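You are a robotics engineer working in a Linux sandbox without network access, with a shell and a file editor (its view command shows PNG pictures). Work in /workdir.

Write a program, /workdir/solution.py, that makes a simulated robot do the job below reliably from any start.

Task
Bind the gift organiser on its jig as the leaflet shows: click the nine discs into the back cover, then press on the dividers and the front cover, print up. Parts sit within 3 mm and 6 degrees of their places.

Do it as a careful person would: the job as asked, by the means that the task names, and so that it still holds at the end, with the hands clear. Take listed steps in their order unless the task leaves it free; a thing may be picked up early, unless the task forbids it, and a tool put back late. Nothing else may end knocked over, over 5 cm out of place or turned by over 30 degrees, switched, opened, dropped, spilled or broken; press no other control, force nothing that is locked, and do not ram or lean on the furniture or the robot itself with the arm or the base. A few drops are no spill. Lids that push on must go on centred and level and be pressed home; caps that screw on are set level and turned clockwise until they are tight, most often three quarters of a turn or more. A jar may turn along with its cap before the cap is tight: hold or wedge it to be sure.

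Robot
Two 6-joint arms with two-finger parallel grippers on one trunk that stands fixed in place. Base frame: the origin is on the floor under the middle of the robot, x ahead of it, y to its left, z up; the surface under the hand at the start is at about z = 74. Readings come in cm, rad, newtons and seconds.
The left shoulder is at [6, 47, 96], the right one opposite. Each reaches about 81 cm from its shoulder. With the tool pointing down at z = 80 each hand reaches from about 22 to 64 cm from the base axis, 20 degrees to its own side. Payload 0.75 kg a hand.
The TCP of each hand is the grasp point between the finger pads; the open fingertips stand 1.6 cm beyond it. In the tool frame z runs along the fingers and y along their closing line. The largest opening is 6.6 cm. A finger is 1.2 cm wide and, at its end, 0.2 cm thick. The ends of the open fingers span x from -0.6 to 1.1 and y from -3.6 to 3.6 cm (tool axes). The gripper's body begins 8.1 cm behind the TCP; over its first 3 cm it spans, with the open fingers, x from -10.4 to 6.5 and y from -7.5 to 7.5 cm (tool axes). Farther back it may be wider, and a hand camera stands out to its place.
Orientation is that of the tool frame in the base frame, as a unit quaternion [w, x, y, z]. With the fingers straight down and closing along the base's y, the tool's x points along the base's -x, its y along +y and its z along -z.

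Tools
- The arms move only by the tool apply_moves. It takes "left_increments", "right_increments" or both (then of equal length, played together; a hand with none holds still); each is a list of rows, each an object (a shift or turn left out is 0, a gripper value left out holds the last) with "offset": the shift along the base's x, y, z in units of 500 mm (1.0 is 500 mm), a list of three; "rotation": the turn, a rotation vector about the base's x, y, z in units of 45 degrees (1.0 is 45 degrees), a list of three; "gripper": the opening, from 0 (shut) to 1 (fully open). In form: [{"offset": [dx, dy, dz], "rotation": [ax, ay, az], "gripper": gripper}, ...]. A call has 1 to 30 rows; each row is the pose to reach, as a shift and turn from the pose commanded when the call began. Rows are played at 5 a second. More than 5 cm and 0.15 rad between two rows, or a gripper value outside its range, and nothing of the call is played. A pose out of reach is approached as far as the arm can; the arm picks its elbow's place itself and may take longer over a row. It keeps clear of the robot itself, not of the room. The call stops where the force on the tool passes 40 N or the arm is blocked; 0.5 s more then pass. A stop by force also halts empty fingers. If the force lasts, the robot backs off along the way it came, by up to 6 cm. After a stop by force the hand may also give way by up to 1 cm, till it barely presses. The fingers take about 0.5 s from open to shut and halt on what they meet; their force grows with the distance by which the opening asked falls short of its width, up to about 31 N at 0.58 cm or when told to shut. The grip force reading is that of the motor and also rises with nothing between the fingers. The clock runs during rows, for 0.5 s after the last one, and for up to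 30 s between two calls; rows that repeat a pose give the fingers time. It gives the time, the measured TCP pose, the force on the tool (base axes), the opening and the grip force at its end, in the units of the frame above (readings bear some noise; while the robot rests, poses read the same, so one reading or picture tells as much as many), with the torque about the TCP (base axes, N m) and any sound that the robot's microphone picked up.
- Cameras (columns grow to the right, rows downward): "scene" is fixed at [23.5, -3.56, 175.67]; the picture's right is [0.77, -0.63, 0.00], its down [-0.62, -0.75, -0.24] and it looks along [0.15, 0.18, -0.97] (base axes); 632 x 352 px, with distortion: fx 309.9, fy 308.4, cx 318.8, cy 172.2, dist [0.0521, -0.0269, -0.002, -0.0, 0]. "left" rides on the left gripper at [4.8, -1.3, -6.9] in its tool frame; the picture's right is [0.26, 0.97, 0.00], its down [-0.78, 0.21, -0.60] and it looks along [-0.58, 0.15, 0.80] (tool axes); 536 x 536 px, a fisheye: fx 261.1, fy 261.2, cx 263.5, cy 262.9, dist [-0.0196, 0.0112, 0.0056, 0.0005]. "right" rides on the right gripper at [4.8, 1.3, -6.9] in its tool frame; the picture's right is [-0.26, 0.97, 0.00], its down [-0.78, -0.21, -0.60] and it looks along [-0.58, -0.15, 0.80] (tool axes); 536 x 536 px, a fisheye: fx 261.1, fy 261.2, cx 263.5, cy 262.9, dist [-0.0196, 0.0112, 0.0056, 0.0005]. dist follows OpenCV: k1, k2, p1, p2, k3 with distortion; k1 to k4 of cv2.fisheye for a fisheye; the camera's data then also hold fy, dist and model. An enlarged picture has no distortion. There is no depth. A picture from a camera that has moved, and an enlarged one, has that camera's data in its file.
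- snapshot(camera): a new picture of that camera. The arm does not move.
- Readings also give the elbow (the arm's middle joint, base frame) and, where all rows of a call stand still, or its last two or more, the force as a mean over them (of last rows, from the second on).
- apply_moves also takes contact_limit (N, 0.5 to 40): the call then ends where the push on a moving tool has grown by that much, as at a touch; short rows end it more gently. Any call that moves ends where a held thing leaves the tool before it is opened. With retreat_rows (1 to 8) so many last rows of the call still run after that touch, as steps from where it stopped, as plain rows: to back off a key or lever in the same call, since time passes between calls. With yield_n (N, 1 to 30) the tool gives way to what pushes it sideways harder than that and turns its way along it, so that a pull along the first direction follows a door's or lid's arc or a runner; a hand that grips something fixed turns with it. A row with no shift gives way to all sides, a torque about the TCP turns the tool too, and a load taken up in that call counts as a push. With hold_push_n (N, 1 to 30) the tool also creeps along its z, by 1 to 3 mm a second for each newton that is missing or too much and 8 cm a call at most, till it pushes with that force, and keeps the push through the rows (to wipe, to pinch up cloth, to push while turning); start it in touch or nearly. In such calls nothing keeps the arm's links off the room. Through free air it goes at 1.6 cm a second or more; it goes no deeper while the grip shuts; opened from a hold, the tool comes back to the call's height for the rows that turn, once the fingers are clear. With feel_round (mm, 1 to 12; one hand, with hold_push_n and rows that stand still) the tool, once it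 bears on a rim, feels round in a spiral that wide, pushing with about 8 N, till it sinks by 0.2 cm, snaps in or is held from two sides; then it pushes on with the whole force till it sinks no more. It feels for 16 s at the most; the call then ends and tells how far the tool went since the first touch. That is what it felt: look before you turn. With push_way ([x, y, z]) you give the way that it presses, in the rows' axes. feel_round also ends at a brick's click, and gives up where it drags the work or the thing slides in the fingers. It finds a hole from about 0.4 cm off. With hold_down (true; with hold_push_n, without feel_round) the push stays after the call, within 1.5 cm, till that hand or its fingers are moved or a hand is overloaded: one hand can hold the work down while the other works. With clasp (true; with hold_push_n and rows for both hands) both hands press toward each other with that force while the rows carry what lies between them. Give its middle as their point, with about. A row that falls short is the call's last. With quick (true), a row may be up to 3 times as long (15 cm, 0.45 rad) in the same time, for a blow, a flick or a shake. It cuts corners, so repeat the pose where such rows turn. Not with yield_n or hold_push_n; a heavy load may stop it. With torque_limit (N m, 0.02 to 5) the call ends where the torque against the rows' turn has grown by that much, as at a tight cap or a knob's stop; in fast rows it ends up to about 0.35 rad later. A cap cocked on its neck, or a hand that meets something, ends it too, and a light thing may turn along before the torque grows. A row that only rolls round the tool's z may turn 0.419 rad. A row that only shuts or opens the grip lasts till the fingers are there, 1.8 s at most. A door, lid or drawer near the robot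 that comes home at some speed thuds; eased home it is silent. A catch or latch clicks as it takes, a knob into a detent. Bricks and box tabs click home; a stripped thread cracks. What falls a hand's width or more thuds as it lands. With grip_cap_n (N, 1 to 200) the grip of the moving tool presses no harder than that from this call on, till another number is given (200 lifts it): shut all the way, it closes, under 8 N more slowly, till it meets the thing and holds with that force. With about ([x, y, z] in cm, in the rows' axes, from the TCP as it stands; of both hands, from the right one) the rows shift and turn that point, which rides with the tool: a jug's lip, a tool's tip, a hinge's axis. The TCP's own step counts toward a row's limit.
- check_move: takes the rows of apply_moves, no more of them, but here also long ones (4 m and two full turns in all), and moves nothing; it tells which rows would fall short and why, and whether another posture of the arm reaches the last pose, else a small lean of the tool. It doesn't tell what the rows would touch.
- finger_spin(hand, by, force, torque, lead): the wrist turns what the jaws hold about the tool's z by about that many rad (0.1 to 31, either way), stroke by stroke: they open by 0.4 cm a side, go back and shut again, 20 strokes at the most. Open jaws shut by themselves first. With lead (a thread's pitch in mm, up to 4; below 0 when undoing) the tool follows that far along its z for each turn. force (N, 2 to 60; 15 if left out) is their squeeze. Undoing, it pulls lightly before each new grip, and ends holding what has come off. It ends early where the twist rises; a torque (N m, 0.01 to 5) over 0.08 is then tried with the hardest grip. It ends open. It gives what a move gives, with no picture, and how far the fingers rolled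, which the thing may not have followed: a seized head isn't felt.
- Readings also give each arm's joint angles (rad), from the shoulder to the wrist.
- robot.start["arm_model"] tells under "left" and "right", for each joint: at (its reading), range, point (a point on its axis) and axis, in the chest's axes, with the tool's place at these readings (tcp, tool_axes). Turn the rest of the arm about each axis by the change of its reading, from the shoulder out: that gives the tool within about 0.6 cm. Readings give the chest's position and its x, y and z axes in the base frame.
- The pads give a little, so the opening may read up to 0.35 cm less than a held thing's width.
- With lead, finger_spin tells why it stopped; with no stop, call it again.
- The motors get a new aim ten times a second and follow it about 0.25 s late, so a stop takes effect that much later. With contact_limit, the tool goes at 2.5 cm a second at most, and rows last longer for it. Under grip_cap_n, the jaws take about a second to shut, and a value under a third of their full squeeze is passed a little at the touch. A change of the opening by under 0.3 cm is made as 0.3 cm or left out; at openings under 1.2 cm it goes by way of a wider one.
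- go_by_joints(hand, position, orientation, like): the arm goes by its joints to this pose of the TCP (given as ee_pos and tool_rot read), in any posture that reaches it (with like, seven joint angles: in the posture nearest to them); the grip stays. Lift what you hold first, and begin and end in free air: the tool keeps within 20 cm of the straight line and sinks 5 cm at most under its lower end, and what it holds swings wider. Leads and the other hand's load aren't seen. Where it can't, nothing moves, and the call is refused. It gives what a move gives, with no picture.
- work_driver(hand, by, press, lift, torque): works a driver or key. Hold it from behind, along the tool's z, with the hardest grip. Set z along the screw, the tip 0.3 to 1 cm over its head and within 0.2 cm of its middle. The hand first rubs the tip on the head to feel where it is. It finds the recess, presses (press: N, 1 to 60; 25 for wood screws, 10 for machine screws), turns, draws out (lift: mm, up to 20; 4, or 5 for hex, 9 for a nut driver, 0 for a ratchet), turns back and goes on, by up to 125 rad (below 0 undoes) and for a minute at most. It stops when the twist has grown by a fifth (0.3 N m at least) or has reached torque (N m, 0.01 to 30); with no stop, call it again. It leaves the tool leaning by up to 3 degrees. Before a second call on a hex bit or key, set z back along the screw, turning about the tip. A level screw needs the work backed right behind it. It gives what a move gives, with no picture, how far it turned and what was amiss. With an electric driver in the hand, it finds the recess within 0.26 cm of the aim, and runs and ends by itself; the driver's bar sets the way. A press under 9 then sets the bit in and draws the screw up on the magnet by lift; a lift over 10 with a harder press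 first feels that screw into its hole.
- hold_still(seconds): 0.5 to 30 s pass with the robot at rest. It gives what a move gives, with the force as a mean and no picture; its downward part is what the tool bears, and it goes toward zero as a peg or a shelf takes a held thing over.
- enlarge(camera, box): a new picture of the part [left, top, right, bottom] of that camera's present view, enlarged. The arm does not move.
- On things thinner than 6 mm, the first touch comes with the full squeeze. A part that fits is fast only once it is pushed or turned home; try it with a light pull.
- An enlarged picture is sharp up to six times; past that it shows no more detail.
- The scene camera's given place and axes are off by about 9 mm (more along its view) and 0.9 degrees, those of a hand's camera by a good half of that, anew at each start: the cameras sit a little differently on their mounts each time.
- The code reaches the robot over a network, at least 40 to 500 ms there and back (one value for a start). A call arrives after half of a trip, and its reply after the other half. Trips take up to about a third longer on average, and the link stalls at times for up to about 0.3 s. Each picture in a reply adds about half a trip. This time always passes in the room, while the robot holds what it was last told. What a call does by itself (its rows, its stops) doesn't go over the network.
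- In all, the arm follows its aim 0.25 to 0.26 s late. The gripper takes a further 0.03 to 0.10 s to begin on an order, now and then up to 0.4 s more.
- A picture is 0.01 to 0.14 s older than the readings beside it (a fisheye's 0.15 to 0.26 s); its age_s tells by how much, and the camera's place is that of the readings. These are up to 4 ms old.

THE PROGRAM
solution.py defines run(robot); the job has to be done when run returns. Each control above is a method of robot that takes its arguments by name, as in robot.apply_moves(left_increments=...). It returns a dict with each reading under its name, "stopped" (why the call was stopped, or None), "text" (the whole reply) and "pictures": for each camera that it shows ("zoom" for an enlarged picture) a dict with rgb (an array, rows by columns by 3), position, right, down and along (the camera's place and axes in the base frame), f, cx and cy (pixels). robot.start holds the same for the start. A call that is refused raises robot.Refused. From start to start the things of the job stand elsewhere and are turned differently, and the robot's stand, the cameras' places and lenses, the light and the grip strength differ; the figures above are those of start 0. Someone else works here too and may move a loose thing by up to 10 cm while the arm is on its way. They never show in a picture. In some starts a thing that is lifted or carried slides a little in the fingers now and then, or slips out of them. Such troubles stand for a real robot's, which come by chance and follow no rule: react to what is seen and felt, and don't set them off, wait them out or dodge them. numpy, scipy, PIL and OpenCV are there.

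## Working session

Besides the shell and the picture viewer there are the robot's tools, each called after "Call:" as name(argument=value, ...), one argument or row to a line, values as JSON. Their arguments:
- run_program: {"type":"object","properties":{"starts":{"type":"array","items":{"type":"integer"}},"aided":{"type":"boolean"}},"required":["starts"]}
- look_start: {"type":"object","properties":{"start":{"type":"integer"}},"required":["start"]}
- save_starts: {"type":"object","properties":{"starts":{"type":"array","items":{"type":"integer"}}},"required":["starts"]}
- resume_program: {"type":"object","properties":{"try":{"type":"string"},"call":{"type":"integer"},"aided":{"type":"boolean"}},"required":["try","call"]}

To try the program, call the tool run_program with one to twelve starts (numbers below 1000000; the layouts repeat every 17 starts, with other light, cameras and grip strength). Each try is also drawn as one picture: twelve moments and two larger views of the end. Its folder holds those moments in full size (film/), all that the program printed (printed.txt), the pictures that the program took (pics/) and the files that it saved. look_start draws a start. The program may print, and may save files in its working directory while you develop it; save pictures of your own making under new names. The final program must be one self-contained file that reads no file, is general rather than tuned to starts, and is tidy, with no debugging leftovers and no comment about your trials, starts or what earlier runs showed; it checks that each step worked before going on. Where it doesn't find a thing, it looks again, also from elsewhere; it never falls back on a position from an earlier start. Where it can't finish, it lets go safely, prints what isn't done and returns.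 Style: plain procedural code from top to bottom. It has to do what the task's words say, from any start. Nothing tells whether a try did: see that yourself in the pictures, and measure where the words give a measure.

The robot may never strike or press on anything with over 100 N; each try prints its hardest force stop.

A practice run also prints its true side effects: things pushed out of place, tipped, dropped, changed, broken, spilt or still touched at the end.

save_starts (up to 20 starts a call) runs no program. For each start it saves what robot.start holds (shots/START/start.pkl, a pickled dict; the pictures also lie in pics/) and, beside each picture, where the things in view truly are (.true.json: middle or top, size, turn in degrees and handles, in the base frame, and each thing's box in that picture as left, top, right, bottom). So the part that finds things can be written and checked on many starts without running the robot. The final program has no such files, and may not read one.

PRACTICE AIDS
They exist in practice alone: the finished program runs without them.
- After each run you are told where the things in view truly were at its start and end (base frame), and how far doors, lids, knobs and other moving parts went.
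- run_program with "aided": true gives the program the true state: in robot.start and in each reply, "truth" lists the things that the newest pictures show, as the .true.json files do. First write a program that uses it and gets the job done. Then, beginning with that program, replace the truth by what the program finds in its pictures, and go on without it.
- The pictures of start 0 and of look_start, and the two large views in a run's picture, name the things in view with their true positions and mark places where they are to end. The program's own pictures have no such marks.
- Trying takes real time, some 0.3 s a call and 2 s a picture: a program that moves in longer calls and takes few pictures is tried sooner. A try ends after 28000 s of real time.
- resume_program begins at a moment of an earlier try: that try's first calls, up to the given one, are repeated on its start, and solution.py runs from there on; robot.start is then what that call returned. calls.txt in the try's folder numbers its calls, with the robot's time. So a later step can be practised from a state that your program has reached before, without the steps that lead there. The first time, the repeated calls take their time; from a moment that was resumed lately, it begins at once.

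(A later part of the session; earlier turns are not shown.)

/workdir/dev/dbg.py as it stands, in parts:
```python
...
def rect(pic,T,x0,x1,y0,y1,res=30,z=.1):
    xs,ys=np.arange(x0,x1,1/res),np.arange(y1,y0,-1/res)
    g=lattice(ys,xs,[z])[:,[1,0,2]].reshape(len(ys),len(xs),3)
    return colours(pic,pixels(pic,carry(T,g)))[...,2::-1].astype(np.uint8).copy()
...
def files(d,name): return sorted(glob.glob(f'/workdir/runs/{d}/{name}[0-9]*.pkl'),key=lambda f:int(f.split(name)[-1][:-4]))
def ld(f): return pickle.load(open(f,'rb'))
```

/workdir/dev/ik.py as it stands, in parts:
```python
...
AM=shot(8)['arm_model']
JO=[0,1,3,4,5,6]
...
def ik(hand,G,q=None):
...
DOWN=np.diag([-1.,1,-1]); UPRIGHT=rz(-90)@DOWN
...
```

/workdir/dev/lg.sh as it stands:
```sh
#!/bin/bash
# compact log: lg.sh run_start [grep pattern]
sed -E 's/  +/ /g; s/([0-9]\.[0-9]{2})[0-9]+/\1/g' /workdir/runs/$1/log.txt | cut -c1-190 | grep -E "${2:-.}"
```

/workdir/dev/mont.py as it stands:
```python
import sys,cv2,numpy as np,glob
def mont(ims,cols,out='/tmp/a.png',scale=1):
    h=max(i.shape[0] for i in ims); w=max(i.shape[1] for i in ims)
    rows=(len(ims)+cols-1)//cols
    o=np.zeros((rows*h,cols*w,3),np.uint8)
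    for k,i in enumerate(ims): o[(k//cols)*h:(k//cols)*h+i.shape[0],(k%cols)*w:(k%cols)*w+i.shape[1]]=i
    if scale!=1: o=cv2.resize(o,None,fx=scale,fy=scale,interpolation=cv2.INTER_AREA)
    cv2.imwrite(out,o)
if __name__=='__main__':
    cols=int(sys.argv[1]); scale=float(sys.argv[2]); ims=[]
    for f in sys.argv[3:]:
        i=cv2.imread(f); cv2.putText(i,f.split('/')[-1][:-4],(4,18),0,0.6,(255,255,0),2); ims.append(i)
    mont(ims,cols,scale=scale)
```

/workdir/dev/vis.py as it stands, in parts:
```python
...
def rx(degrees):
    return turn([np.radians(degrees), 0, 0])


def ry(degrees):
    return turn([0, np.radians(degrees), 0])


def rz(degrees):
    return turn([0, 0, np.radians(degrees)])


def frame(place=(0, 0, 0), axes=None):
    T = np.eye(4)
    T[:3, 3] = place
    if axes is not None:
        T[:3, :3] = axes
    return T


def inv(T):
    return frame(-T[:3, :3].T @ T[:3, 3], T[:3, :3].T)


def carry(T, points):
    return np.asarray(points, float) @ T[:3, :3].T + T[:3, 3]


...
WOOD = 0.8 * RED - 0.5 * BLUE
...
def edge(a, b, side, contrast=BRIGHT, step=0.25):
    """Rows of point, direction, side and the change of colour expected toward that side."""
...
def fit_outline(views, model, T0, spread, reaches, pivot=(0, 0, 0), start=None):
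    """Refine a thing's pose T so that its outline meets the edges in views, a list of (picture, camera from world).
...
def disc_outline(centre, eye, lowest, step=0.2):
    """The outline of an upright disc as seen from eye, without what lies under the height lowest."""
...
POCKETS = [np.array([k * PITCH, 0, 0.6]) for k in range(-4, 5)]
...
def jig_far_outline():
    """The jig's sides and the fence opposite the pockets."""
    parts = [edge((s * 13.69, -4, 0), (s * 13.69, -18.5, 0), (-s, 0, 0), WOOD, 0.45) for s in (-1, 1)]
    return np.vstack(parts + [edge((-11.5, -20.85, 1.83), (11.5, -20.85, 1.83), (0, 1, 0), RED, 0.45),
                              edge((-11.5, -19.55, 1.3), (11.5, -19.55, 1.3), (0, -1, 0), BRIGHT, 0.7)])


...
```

View /tmp/a.png

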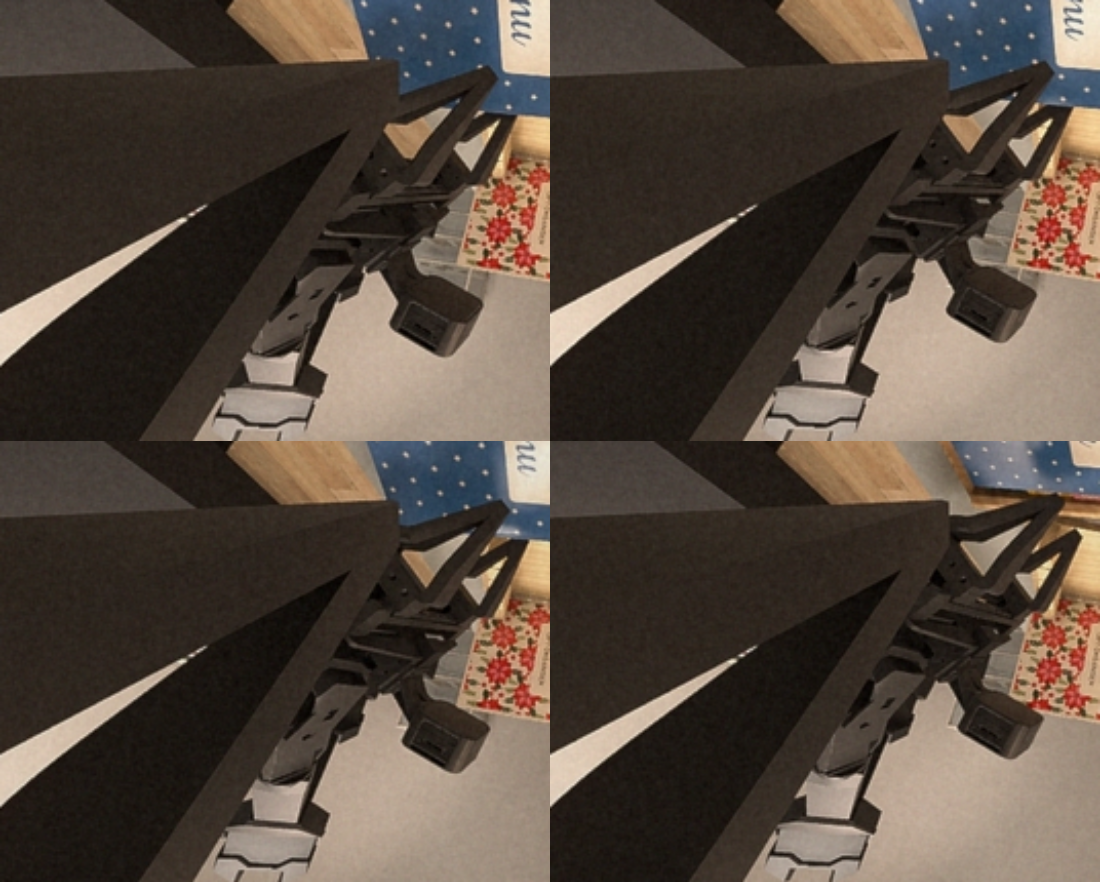

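```bash
cd /workdir/dev && ./lg.sh 028_start12 | awk '/===== blue/,/===== floral/' | awk '/^laid/,0' | grep -E "^sheet|^flat|^ T|hold_push|snap" | cut -c1-130; cat > /tmp/r2.py <<'E'
import sys; sys.path.insert(0,'/workdir/dev')
from ik import *
def rel(q): 
    rng=np.array(AM['right']['range'])[JO]; return np.minimum(q-rng[:,0],rng[:,1]-q).min()
G=rz(-45)@rx(90)@DOWN
for jx,jy in [(39.4,17.75),(39.4,22.75),(44.4,22.75),(49.4,17.75)]:
    o=[]
    for lean in (58,74,82,90):
      for sx in (-8,-1.5):
        q,e,r=ik('right',frame([jx+sx,jy-19+3.3*np.sin(np.radians(lean)),83.5],rx(-lean)@G)); o.append('%d/%d: r%.1f e%.1f l%.2f'%(lean,sx,r,e,rel(q)))
    print((jx,jy),*o,sep=' | ')
print('lift')
for x,y,yaw in [(43.6,-14.5,7),(44,-17.5,7),(42.8,-15.2,-7),(43.4,-15.7,14),(50.4,-20.8,-9),(39.1,-15.6,0),(43.9,-6.2,-7),(42.5,-5.6,7),(51.8,-11.9,-9),(43.5,-9.2,-7)]:
    S=frame([x,y,75.2],rz(yaw)@rx(-90)); T=S@frame([-8,-16.7,0],G); o=[]
    for h in (21.5,24,27):
      for pitch in (0,10):
        q,e,r=ik('right',frame([0,0,h])@T@frame(axes=ry(0))if not pitch else frame(T[:3,3]+[0,0,h],ry(-pitch)@T[:3,:3])); o.append('%d/%d: r%.1f e%.1f'%(h,pitch,r,e))
    print((x,y,yaw),*o,sep=' | ')
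E
python3 /tmp/r2.py
```

```text
sheet blue [-12.3 -0.03 -1.8 0.16 -1.71 1.01] 0.92 [-12.3 -0.03 -1.8 0.16 -1.26 -0.21]
sheet blue [-2.56 -0.31 -1.35 0.14 -1.7 1.06] 0.93 [-2.56 -0.31 -1.35 0.14 -1.25 -0.16]
 T blue menu divider [39.4, 6.5, 78.0] -91.0 3 [77.4, 78.6]
 830.4 l [0.11 1.54 0. ] 13 {'hold_push_n': 3} p [39.26 6.35 80.06] F [8.1, -15.6, 9.6] w 0.0 21.0 
 833.4 l [0.1 1.31 0. ] 11 {'hold_push_n': 3} p [39.27 7.46 79.99] F [8.0, -16.8, 9.7] w 0.0 20.9 
 835.1 l [0.09 0.2 0. ] 4 {'hold_push_n': 3} p [39.31 7.53 79.98] F [7.1, -16.4, 10.0] w 0.0 20.9 
 T blue menu divider [39.4, 6.8, 78.0] -91.0 3 [77.4, 78.6]
sheet blue [-2.4 -0.33 -0.98 0.13 -1.5 1.07] 0.91 [-2.4 -0.33 -0.98 0.13 -1.05 -0.15]
 855.9 l [0.05 1.34 0. ] 11 {'hold_push_n': 3} p [39.29 6.44 80.07] F [5.8, -10.6, 9.0] w 0.0 23.4 
 858.7 l [0.09 1.15 0. ] 10 {'hold_push_n': 3} p [39.19 7.15 80.01] F [8.4, -16.6, 9.6] w 0.0 23.2 
 860.8 l [0.19 0.44 0. ] 6 {'hold_push_n': 3} p [39.18 7.49 80.01] F [7.7, -14.7, 9.6] w 0.0 23.5 
 T blue menu divider [39.4, 6.8, 78.0] -91.0 3 [77.4, 78.6]
sheet blue [-2.32 -0.41 -1.17 0.13 -1.46 1.12] 0.93 [-2.32 -0.41 -1.17 0.13 -1.01 -0.1 ]
 881.8 l [0.08 1.3 0. ] 11 {'hold_push_n': 3} p [39.19 6.47 80.03] F [6.4, -13.0, 10.4] w 0.0 23.6 
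 884.6 l [0.05 1.1 0. ] 10 {'hold_push_n': 3} p [39.18 7.24 80.01] F [7.8, -15.4, 7.8] w 0.0 23.1 
 886.5 l [0.06 0.33 0. ] 5 {'hold_push_n': 3} p [39.18 7.45 79.99] F [6.7, -15.6, 9.6] w 0.0 23.6 
 T blue menu divider [39.3, 6.8, 78.0] -91.0 3 [77.4, 78.6]
sheet blue [-2.22 -0.49 -1.29 0.12 -1.39 1.16] 0.93 [-2.22 -0.49 -1.29 0.12 -0.94 -0.06]
 908.7 l [0.12 1.23 0. ] 11 {'hold_push_n': 3} p [39.33 6.45 80.04] F [7.8, -12.9, 12.0] w 0.0 23.1 
 911.5 l [0.1 1.11 0. ] 10 {'hold_push_n': 3} p [39.21 7.11 80.01] F [8.6, -15.1, 9.4] w 0.0 23.0 
 913.5 l [0.22 0.45 0. ] 6 {'hold_push_n': 3} p [39.28 7.47 80.01] F [3.2, -13.0, 8.2] w 0.0 22.9 
 T blue menu divider [39.5, 7.8, 77.5] -89.0 0 [77.4, 77.6]
sheet blue [ 1. 0.28 0.44 -0.01 -0.19 1.4 ] 0.87 [ 1. 0.28 0.44 -0.01 0.26 0.18]
flat [ 0.18 0. 0.59 -0.04 -0.37 1.02]
 934.9 l [ 0. 0. -0.45] 4 p [40.84 14.65 79.25] F [-2.5, 2.7, 26.3] w 0.0 22.9 heard: snap
 T blue menu divider [39.5, 7.9, 77.5] -89.0 0 [77.4, 77.6]
(39.4, 17.75) | 58/-8: r36.3 e0.0 l0.22 | 58/-1: r38.0 e0.0 l0.32 | 74/-8: r39.4 e0.0 l0.56 | 74/-1: r40.9 e0.0 l0.51 | 82/-8: r40.9 e0.0 l0.52 | 82/-1: r42.4 e0.0 l0.46 | 90/-8: r42.4 e0.0 l0.46 | 90/-1: r43.9 e0.0 l0.40
(39.4, 22.75) | 58/-8: r40.1 e0.0 l0.42 | 58/-1: r41.7 e0.0 l0.45 | 74/-8: r43.2 e0.0 l0.42 | 74/-1: r44.6 e0.0 l0.36 | 82/-8: r44.8 e0.0 l0.37 | 82/-1: r46.1 e0.0 l0.30 | 90/-8: r46.3 e0.0 l0.30 | 90/-1: r47.7 e0.0 l0.22
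(44.4, 22.75) | 58/-8: r41.3 e0.0 l0.46 | 58/-1: r43.3 e0.0 l0.39 | 74/-8: r44.2 e0.0 l0.38 | 74/-1: r46.1 e0.0 l0.30 | 82/-8: r45.8 e0.0 l0.32 | 82/-1: r47.6 e0.0 l0.22 | 90/-8: r47.3 e0.0 l0.24 | 90/-1: r49.1 e0.0 l0.12
(49.4, 17.75) | 58/-8: r39.2 e0.0 l0.41 | 58/-1: r41.8 e0.0 l0.44 | 74/-8: r42.0 e0.0 l0.47 | 74/-1: r44.5 e0.0 l0.37 | 82/-8: r43.5 e0.0 l0.42 | 82/-1: r45.9 e0.0 l0.32 | 90/-8: r44.9 e0.0 l0.36 | 90/-1: r47.2 e0.0 l0.25
lift
(43.6, -14.5, 7) | 21/0: r39.1 e0.0 | 21/10: r37.1 e0.0 | 24/0: r40.5 e0.0 | 24/10: r38.5 e0.0 | 27/0: r42.2 e0.0 | 27/10: r40.1 e0.0
(44, -17.5, 7) | 21/0: r37.7 e0.0 | 21/10: r35.7 e0.0 | 24/0: r39.2 e0.0 | 24/10: r37.1 e0.0 | 27/0: r40.9 e0.0 | 27/10: r38.8 e0.0
(42.8, -15.2, -7) | 21/0: r41.4 e0.0 | 21/10: r39.6 e0.0 | 24/0: r42.7 e0.0 | 24/10: r40.8 e0.0 | 27/0: r44.3 e0.0 | 27/10: r42.4 e0.0
(43.4, -15.7, 14) | 21/0: r37.3 e0.0 | 21/10: r35.3 e0.0 | 24/0: r38.8 e0.0 | 24/10: r36.7 e0.0 | 27/0: r40.5 e0.0 | 27/10: r38.4 e0.0
(50.4, -20.8, -9) | 21/0: r41.2 e0.0 | 21/10: r39.1 e0.0 | 24/0: r42.5 e0.0 | 24/10: r40.4 e0.0 | 27/0: r44.2 e0.0 | 27/10: r42.0 e0.0
(39.1, -15.6, 0) | 21/0: r38.9 e0.0 | 21/10: r37.1 e0.0 | 24/0: r40.3 e0.0 | 24/10: r38.4 e0.0 | 27/0: r42.0 e0.0 | 27/10: r40.1 e0.0
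(43.9, -6.2, -7) | 21/0: r47.0 e0.0 | 21/10: r45.3 e0.0 | 24/0: r48.1 e0.0 | 24/10: r46.4 e0.0 | 27/0: r49.6 e0.0 | 27/10: r47.8 e0.0
(42.5, -5.6, 7) | 21/0: r43.7 e0.0 | 21/10: r42.0 e0.0 | 24/0: r45.0 e0.0 | 24/10: r43.2 e0.0 | 27/0: r46.5 e0.0 | 27/10: r44.7 e0.0
(51.8, -11.9, -9) | 21/0: r46.3 e0.0 | 21/10: r44.4 e0.0 | 24/0: r47.5 e0.0 | 24/10: r45.5 e0.0 | 27/0: r49.0 e0.0 | 27/10: r47.0 e0.0
(43.5, -9.2, -7) | 21/0: r45.0 e0.0 | 21/10: r43.3 e0.0 | 24/0: r46.2 e0.0 | 24/10: r44.5 e0.0 | 27/0: r47.7 e0.0 | 27/10: r45.9 e0.0
```

```bash
cd /workdir/dev && cat > st2.py <<'E'
import sys,glob,re
import numpy as np
np.set_printoptions(precision=2,suppress=True,linewidth=200)
def nums(s): return np.array([float(x) for x in re.findall(r'-?\d+\.?\d*(?:e-?\d+)?',s)])
for d in sorted(glob.glob('/workdir/runs/%s_start*'%sys.argv[1])):
    t=open(d+'/log.txt').read(); out=[]
    for part in t.split('===== ')[0].split('=== DISC ')[1:]:
        h=[nums(l)[4:6] for l in part.split('\n') if l.startswith('held')]
        if h: out.append('%.1f,%.1f'%tuple(h[0])+('>%.1f,%.1f'%tuple(h[-1]) if np.abs(h[0]-h[-1]).max()>.25 else ''))
        else: out.append('--')
    o2=[]
    for part in t.split('===== ')[1:]:
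        if '\nlifted' not in part: continue
        seg=part.split('\nlifted')[1].split('\nlaid')[0]
        r=[nums(l.split('[')[2]) for l in seg.split('\n') if l.startswith('sheet')]
        for i,x in enumerate(r):
            if (i and (np.abs(x[:3]).max()>1.5 or np.abs(x[3:]).max()>.4)) or np.abs(x[:3]).max()>3 or np.abs(x[3:]).max()>1.5: o2.append('%s%d %s'%(part[:2],i,x))
    print(d.split('_')[-1][5:].rjust(3),' '.join(out),*o2,sep='\n      ')
E
python3 st2.py '02[78]'; ./lg.sh 028_start2 | awk '/===== green/,/===== yellow/' | awk '/^laid/,0' | grep -E "^sheet|^flat|^ T|hold_push|snap|-0.45" | cut -c1-130
```

```text
  3
      -0.1,-0.4 -0.1,-0.0 -0.1,0.2 -0.1,0.1 -0.1,-0.1 -0.1,0.1 -0.2,0.0 -0.2,0.1 -0.4,0.1
      fl1 [-0.08  2.64  0.58  0.04 -0.04  0.23]
  8
      -0.1,0.1 -0.0,-0.0 -0.1,-0.2 -0.0,-0.1 -0.1,-0.2 -0.0,-0.1 -0.1,0.1 -0.0,-0.1 -0.1,-0.0
  0
      -0.1,-0.2 -0.1,0.1 -0.1,-0.0 -0.2,-0.1 -0.2,-0.1 -0.2,0.1 -0.2,-0.0 -0.0,-0.2 -0.1,-0.1
      fl1 [-1.53 -0.67 -1.33  0.06  0.2  -0.25]
  1
      -0.1,-0.1 -0.2,0.0 -0.1,-0.0 -0.1,-0.1 -0.2,-0.1 -0.1,0.1 -0.1,-0.1 -0.1,-0.2 -0.2,-0.0
 10
      -0.1,-0.2 -0.2,0.1 -0.1,0.1 -0.1,0.1 -0.1,0.1 -0.1,0.1 -0.1,0.1 -0.1,0.2 -0.1,0.2
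 11
      -0.1,0.1 -0.1,-0.3 -0.1,-0.0 -0.1,-0.2 0.0,-0.3 0.1,-0.0 -0.2,-0.1 -0.1,0.1 -0.1,0.0
      pi3 [ 0.07 -0.3   1.62  0.05  0.04  0.02]
 12
      -0.3,-0.2 -0.1,0.0 -0.1,-0.0 -0.1,-0.3 -0.1,-0.0 -0.2,-0.0 -0.2,0.0 -0.0,-0.0 -0.2,-0.0
  2
      -0.1,-0.4 0.0,-0.2 -0.1,-0.2 -0.2,-0.3 -0.2,-0.2 -0.0,0.1 -0.1,-0.3 -0.0,0.1 -0.1,-0.0
      fl1 [ 0.72  1.68 -0.53  0.18 -0.18 -0.03]
 20
      -0.1,0.2 -0.0,-0.2 -0.1,0.2 -0.2,-0.1 -0.0,0.1 -0.1,-0.1 0.0,-0.0 -0.1,0.2 -0.1,0.1
  4
      
  5
      -0.1,-0.2 0.0,-0.1 -0.0,0.0 0.1,-0.2 0.1,-0.1 -0.1,0.1 -0.1,0.1 -0.1,0.2 -0.1,0.2
      fl0 [-1.04  0.97 -3.53 -0.79 -0.3  -0.54]
      fl1 [-1.07  0.93  0.47 -0.24 -0.29 -0.84]
  6
      -0.1,0.0 -0.2,0.1 -0.1,-0.2 -0.1,0.1 0.0,-0.2 -0.0,-0.3 -0.1,0.2 -0.2,0.1 0.1,-0.3
      fl0 [ 0.82 -0.17  5.27  0.84 -0.58 -0.47]
  7
      -0.1,-0.1 -0.1,-0.2 -0.2,-0.2 0.0,-0.1 -0.1,-0.6 -0.1,-0.5 -0.1,-0.1 -0.1,-0.0 0.0,-0.1
      bl0 [-0.2   0.02  3.28 -0.28 -0.29 -0.41]
      fl1 [ 0.59  1.79 -1.04 -0.07 -0.13 -0.43]
  9
      -0.2,-0.1 -0.1,-0.2 -0.2,-0.1 -0.1,-0.2 -0.1,-0.0 -0.2,-0.1 -0.1,-0.4 -0.1,-0.1 -0.2,-0.1
      gr1 [-1.98  0.78 -0.62 -0.28 -0.08  0.58]
      gr2 [-2.17  0.6  -0.37  0.07 -1.    0.22]
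      gr3 [-2.02  0.58 -2.37  0.26 -0.66  0.59]
      gr4 [-2.11  0.65 -0.46  0.1  -0.98  0.24]
      gr5 [-1.98  0.64 -0.46  0.32 -0.07  0.6 ]
      gr6 [-2.16  0.7  -0.46  0.1  -1.01  0.21]
      gr7 [-2.06  0.75 -0.5  -0.27 -0.69  0.57]
      gr8 [-2.2   0.77 -0.49  0.1  -0.99  0.21]
      gr9 [-1.35 -0.33 -1.51  0.27 -0.51  0.83]
      gr10 [-2.18  0.65 -0.45  0.09 -0.99  0.21]
      gr11 [-2.09  0.68 -0.48 -0.28 -0.08  0.57]
      gr12 [-2.19  0.59 -0.4   0.07 -0.98  0.22]
      gr13 [-2.05  0.58 -2.36  0.26  0.24  0.59]
      gr14 [-2.21  0.66 -0.43  0.09 -0.99  0.21]
      gr15 [-2.1   0.7  -2.43  0.27 -0.37  0.57]
      gr16 [-2.18  0.67 -0.41  0.09 -0.99  0.22]
      gr17 [-2.06  0.66 -0.4   0.33 -0.08  0.58]
sheet green [ 0.57 -0.11 -0.14 0.01 -0.36 0.6 ] 0.97 [ 0.57 -0.11 -0.14 0.01 0.09 0.18]
flat [-0.52 0. -0.77 0.1 -0.54 0.24]
 T green budget divider [39.4, 8.0, 77.2] -90.0 1 [76.9, 77.5]
 519.4 l [0.04 0.39 0. ] 5 {'hold_push_n': 3} p [39.2 7.56 79.29] F [4.5, -4.1, 9.3] w 0.0 24.1 
 521.4 l [0.02 0.4 0. ] 5 {'hold_push_n': 3} p [39.21 7.62 79.21] F [10.6, -12.5, 9.3] w 0.0 23.4 
 523.3 l [0.01 0.34 0. ] 5 {'hold_push_n': 3} p [39.25 7.66 79.2 ] F [11.8, -14.7, 9.6] w 0.0 23.8 
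 525.2 l [-0.03 0.3 0. ] 4 {'hold_push_n': 3} p [39.27 7.7 79.22] F [11.6, -17.2, 8.6] w 0.0 23.9 
 T green budget divider [39.4, 8.0, 77.2] -89.0 1 [76.9, 77.4]
sheet green [ 0.54 -0.46 0.51 -0.01 -0.27 0.65] 0.89 [ 0.54 -0.46 0.51 -0.01 0.18 0.23]
flat [-0.37 0. 0.45 -0.01 -0.49 0.24]
 540.8 l [ 0. 0. -0.45] 4 p [40.59 14.9 79.15] F [3.3, -1.9, 4.6] w 0.0 23.3 
 542.6 l [ 0. 0. -0.45] 4 p [40.64 14.83 79.02] F [2.5, -1.2, 9.6] w 0.0 23.7 
 544.3 l [ 0. 0. -0.45] 4 p [40.66 14.8 79. ] F [-0.6, 1.9, 15.2] w 0.0 24.3 
 546.0 l [ 0. 0. -0.45] 4 p [40.7 14.75 78.97] F [-3.0, 3.1, 21.8] w 0.0 24.0 
 547.7 l [ 0. 0. -0.45] 4 p [40.7 14.78 78.88] F [-3.7, 4.2, 28.0] w 0.0 24.2 heard: snap
 T green budget divider [39.4, 7.9, 77.1] -90.0 1 [76.8, 77.3]
```

```bash
cd /workdir/dev && python3 - <<'E'
from dbg import *
ims=[]
fs=files('028_start2','jig')
for f in (fs[-4],fs[-1]):
    pic,T,seated,on,mount=ld(f)
    ims.append(cv2.resize(pic['rgb'][40:260,130:400,::-1],None,fx=2.2,fy=2.2,interpolation=cv2.INTER_CUBIC))
for d,i in (('028_start2',0),('028_start2',-1),('028_start5',0),('028_start5',-1)):
    pic,T,*_=ld(files(d,'watch')[i])
    ims.append(cv2.resize(rect(pic,T,-14.5,14.5,-7,4.5,res=21),(594,240)))
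mont(ims[:2],2,'/tmp/b.png'); mont(ims[2:],2,'/tmp/c.png')
cv2.imwrite('/tmp/a.png',np.vstack([cv2.imread('/tmp/b.png'),cv2.imread('/tmp/c.png')]))
E
./lg.sh 028_start2 | awk '/=== DISC 8/,/===== green/' | tail -14 | cut -c1-130;  ./lg.sh 028_start2 | awk '/===== green/,/^laid/' | grep -A30 lifted | grep -v glance | cut -c1-130
```

```text
 => [39.31 18.16 76.87] skew [ 3.8 -2.33 -0.78]
held [ 0. -0. -0. 0.01 -0.07 -0. ] 0.89
hover [-0.02 -0.07 1.4 ]
 427.1 l [ 0.04 0.16 -0.51] 5 p [49.54 18.08 80.39] F [2.6, -2.6, 4.4] w 0.55 30.9 
 429.1 l [-0.03 0.05 -0.71] 6 p [49.48 18.27 79.63] F [-1.1, -0.3, 4.3] w 0.55 31.1 
at [0.02 0.19 0.35]
 430.8 l [ 0. 0. -0.35] 4 p [49.52 18.27 79.39] F [4.1, -1.5, 4.3] w 0.55 30.9 
 432.6 l [ 0. 0. -0.35] 4 p [49.59 18.2 79.28] F [-0.5, -0.6, 8.5] w 0.55 31.1 heard: snap
 434.1 l [0. 0. 0.65] 3 p [49.53 18.16 79.22] F [-2.5, 1.2, 1.6] w 0.55 31.1 
end [ 0.07 0.08 -0.06]
 435.6 l [0. 0. 0.] 2 g1.5 p [49.29 18.3 79.22] F [-7.8, 4.1, 2.0] w 1.56 0.1 
 437.7 l [ 0.37 -0.45 3.6 ] 5 p [49.23 18.32 80.54] F [5.1, -2.6, -6.9] w 1.56 0.1 
 439.1 l [ 0.48 -0.46 4. ] 3 p [49.79 17.85 84.29] F [-2.0, 0.8, -7.2] w 1.56 0.1 
===== green 439.1
lifted [ 0.14 0. 0.25 -0.11 0.73 0.12]
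 474.1 r [ 0.21 15.31 -2.78] 7 p [ 32.05 -3.9 110.86] F [-4.3, -11.3, -4.2] w 0.05 30.7 
 476.8 r [ -0.06 11.69 -13.52] 8 p [32.13 7.79 97.3 ] F [-1.1, -5.1, 2.5] w 0.05 30.9 
sheet green [-58.93 1.3 -0.69 0.21 -0.5 6.88] 0.81 [-0.93 1.41 0.03 0.22 0.08 0.36]
 480.0 r [-0.23 -0.57 -3.32] 6 p [31.9 7.4 94.46] F [2.0, 3.4, 4.2] w 0.05 31.2 
sheet green [-57.95 0.22 0.14 -0.17 -0.42 4.19] 0.83 [-0.04 0.04 0.21 -0.09 0.1 0.01]
 483.0 r [ 0.05 0.01 -1.02] 4 p [31.92 7.48 93.47] F [0.5, 4.0, 4.1] w 0.05 31.0 
sheet green [-57.64 0.06 0.23 -0.22 -0.27 3.21] 0.83 [ 0.36 -0.07 -0.03 -0.07 0.03 -0.05]
 486.0 r [ 0.14 -0.08 -0.35] 4 p [31.94 7.44 93.13] F [0.2, 3.6, 4.3] w 0.05 31.3 
sheet green [-58.16 -0.27 0.32 -0.17 -0.4 2.84] 0.84 [-0.04 -0.1 0.03 0.01 -0.01 0.02]
 489.1 r [ 0.1 -0.14 -1.1 ] 6 p [32.04 7.22 92.02] F [-0.1, 4.7, 5.5] w 0.05 31.4 
sheet green [-58.5 0.11 0.15 -0.09 -0.67 1.57] 0.91 [-0.36 0.06 0.14 -0.01 0.1 0.02]
 492.0 r [ 0.05 0.1 -0.57] 4 p [32.16 7.29 91.41] F [0.2, 2.2, 5.0] w 0.05 30.9 
sheet green [-58.15 0.34 -0.14 0.06 -0.57 1. ] 0.90 [ 0. 0.14 0.07 -0.02 -0. -0.01]
 T green budget divider [39.4, 12.1, 85.8] -90.0 57 [77.8, 93.8]
 495.2 r [0. 0. 0.] 2 g1.0 p [32.15 7.24 91.31] F [-0.1, 2.8, 3.3] w 1.03 0.1 
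 501.3 r [-0.01 -7.71 -8.08] 26 g6.6 p [31.97 -0.42 82.63] F [1.2, 8.4, -1.0] w 6.6 0.0 
laid [ 0.21 0.32 -1.03 0.6 -0.19 0.35]
```

View /tmp/a.png

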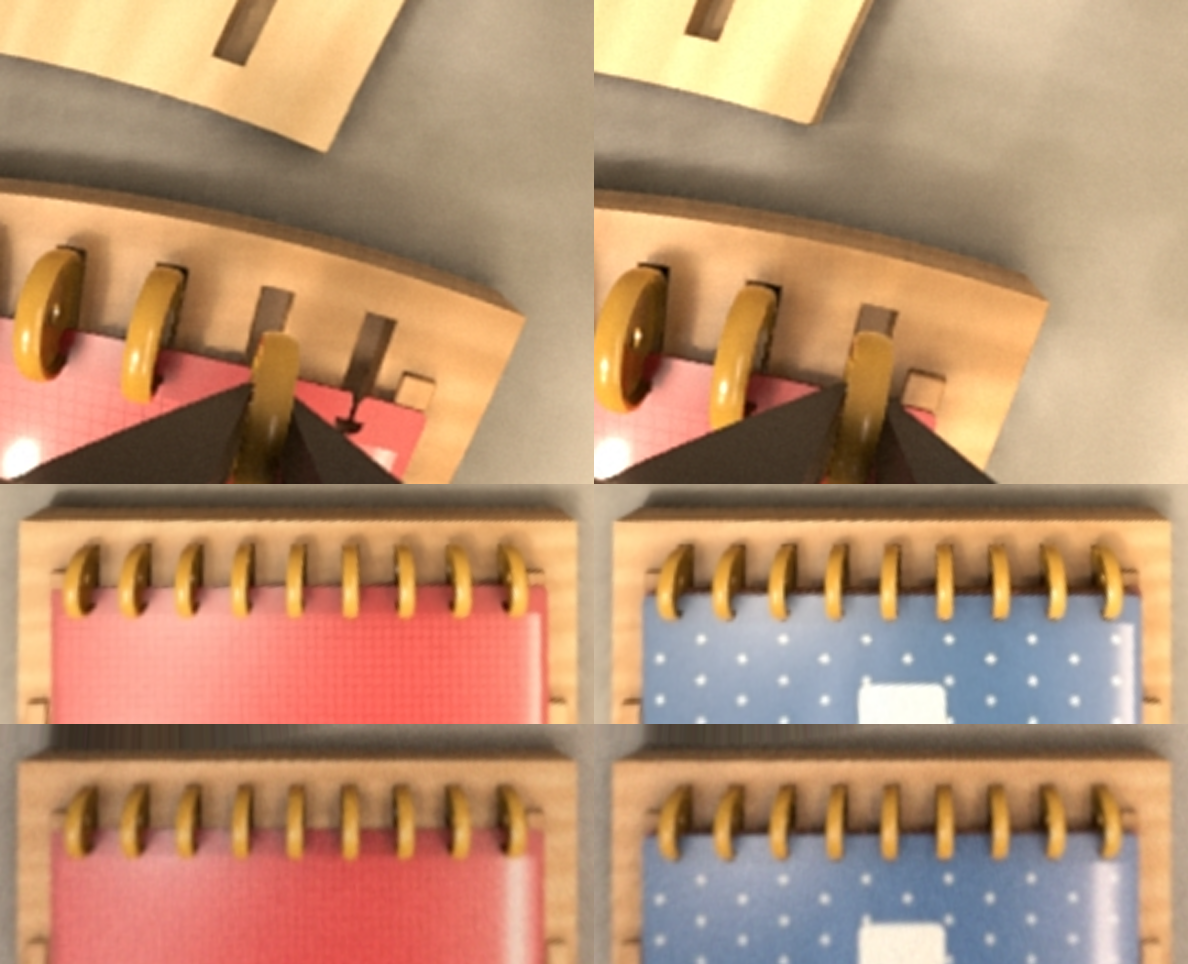

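```bash
cd /workdir/dev && cat > /tmp/c1.py <<'E'
import sys; sys.path.insert(0,'/workdir/dev')
from dbg import *
def wood():
    parts = [edge((-13.4, 2.74, 0), (13.4, 2.74, 0), (0, -1, 0), WOOD, 0.3)]
    parts += [edge((s * 13.69, 2.4, 0), (s * 13.69, -4, 0), (-s, 0, 0), WOOD, 0.3) for s in (-1,1)]
    return np.vstack(parts+[jig_far_outline()])
def discs(eye):
    return np.vstack([disc_outline(c,eye,0.3,0.2) for c in POCKETS])
for d in sorted(glob.glob('/workdir/runs/02[78]_start*')):
    fs=files(d.split('/')[-1],'watch'); o=[]
    for f in fs[:1]+fs[-1:]:
        pic,C,model,on,C0=ld(f); eye=inv(C)[:3,3]
        W,on1=fit_outline([(pic,C)],wood(),np.eye(4),[1,1,1,.3,.3,.3],[3,2,2],eye)
        D,on2=fit_outline([(pic,C@W)],discs(eye),np.eye(4),[.01,2,2,.2,.4,.4],[4,3,2],(0,0,.6))
        o.append('%s %.2f %.2f'%(np.round((carry(D,[POCKETS[0],POCKETS[8]])-[POCKETS[0],POCKETS[8]])[:,1:].ravel(),2),on1.mean(),on2.mean()))
    print(d[-8:],*o)
E
python3 /tmp/c1.py
```

```text
7_start3 [ 0.16  0.18 -0.    0.03] 0.69 0.61 [ 0.14  0.11  0.02 -0.01] 1.00 0.72
7_start8 [0.21 0.15 0.1  0.07] 1.00 0.88 [0.14 0.19 0.12 0.1 ] 1.00 0.82
8_start0 [0.25 0.2  0.13 0.17] 1.00 0.92 [0.1  0.13 0.22 0.12] 1.00 0.82
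8_start1 [0.21 0.12 0.12 0.08] 1.00 0.94 [0.16 0.11 0.12 0.14] 1.00 0.83
_start10
_start11 [0.25 0.23 0.16 0.16] 1.00 0.93 [0.29 0.28 0.1  0.22] 0.89 0.80
_start12 [0.21 0.13 0.   0.05] 1.00 0.89 [0.06 0.05 0.17 0.06] 1.00 0.76
8_start2 [0.34 0.34 0.28 0.36] 1.00 0.82 [0.23 0.25 0.18 0.23] 0.99 0.71
_start20 [0.21 0.23 0.17 0.15] 0.98 0.90 [0.24 0.3  0.06 0.16] 0.87 0.82
8_start4
8_start5 [0.21 0.15 0.09 0.17] 0.99 0.82 [0.03 0.02 0.13 0.04] 1.00 0.77
8_start6 [0.22 0.14 0.09 0.07] 0.98 0.88 [ 0.01 -0.    0.16  0.13] 1.00 0.79
8_start7 [0.23 0.17 0.07 0.23] 1.00 0.91 [0.1  0.06 0.1  0.05] 0.99 0.79
8_start9 [0.22 0.18 0.2  0.28] 1.00 0.89 [0.23 0.15 0.15 0.22] 1.00 0.92
```

```bash
cd /workdir/dev && wc -l *.py && cat head.py && cat main.py && cat build.py
```

```text
   20 an1.py
   23 an2.py
    9 build.py
   27 dbg.py
   25 devlog.py
  245 discs.py
   22 e1.py
   19 e10.py
    9 e11.py
   16 e12.py
   17 e13.py
    4 e14.py
   19 e15.py
   38 e16.py
   50 e2.py
   12 e3.py
   15 e4.py
    8 e5.py
   28 e6.py
   17 e7.py
   30 e8.py
   27 e9.py
   22 fing.py
   38 fing2.py
   50 fing3.py
   29 geo.py
    6 head.py
   33 ik.py
   50 jig1.py
   11 kin.py
   46 lib0.py
   55 main.py
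   13 mont.py
  176 mot.py
    4 res.py
  390 sheets.py
   16 st.py
   18 st2.py
    4 t.py
  376 vis.py
   65 vis2.py
 2082 total
"""Bind the gift organiser on its jig.

The left hand clicks the nine discs into the back cover. Then, sheet by sheet, the right hand takes a sheet from the
sorter and lays it on the discs while the left camera watches, and the left hand presses it home. Things are measured
by fitting their outlines to the pictures of the hand cameras. Lengths are in cm.
"""


# ---------------------------------------------------------------- the job

PARK = frame([32, -38, 110], DOWN)


def prepare():
    """Take the right hand out of the way, and learn its camera and how its fingers feel when empty."""
    go('right', frame(np.r_[tool('right')[:2, 3], PARK[2, 3] - 4], DOWN), grip=6.6)
    for place in ([0, 0, 0], [5, -8, -6], [0, 12, 0]):
        go('right', frame(place) @ PARK)
        if calibrate('right') > 0.8:
            break
    set_grip('right', 0)
    state['idle'] = state['reply']['right_gripper_force']
    set_grip('right', 6.6)


def work():
    """Do the job step by step. Returns what isn't done, or None."""
    prepare()
    if not find_jig():
        return 'the jig was not found; nothing is bound'
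    if not find_holder():
        return 'the disc holder was not found; nothing is bound'
    if not bind_discs():
        return 'only %d of the nine discs clicked in; no sheet is bound' % len(state['seated'])
    for name in ORDER:
        if not bind_sheet(name):
            return 'these sheets are not bound: ' + ', '.join(ORDER[len(state['bound']):])
        state['bound'].append(name)
    return None


def clear_hands():
    """Set down a disc that is still held, and lift the left hand clear of the work."""
    if holds_disc():
        go('left', above(tool('left'), 4))
        touch_down(frame([0, -8, 1.5]), 0)
        lean_on('left', 7, 0.3)
        set_grip('left', 2.2)
    T = tool('left')
    go('left', frame(np.r_[T[:2, 3], max(T[2, 3], 100)], T[:3, :3]))
    set_grip('left', 6.6)


def run(robot):
    begin(robot)
    try:
        undone = work()
    except robot.Refused as refusal:
        undone = 'a move was refused (%s) with %d discs and %d sheets bound' % (refusal, len(state['seated']), len(state['bound']))
    clear_hands()
    print('Not done: ' + undone if undone else 'Done: nine discs, five dividers and the front cover clicked home.')
import sys,re
args=sys.argv[1:]
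final=args==['final']
files=['head.py','vis.py','vis2.py','mot.py']+([] if final else ['devlog.py'])+['discs.py','sheets.py']+(['main.py'] if final or not args else args)
s=''.join(open(f).read() for f in files)
if final: s=''.join(l for l in s.splitlines(True) if not l.rstrip().endswith('#D'))
open('../solution.py','w').write(s)
compile(s,'solution.py','exec')
print(len(s.splitlines()),'lines')
```

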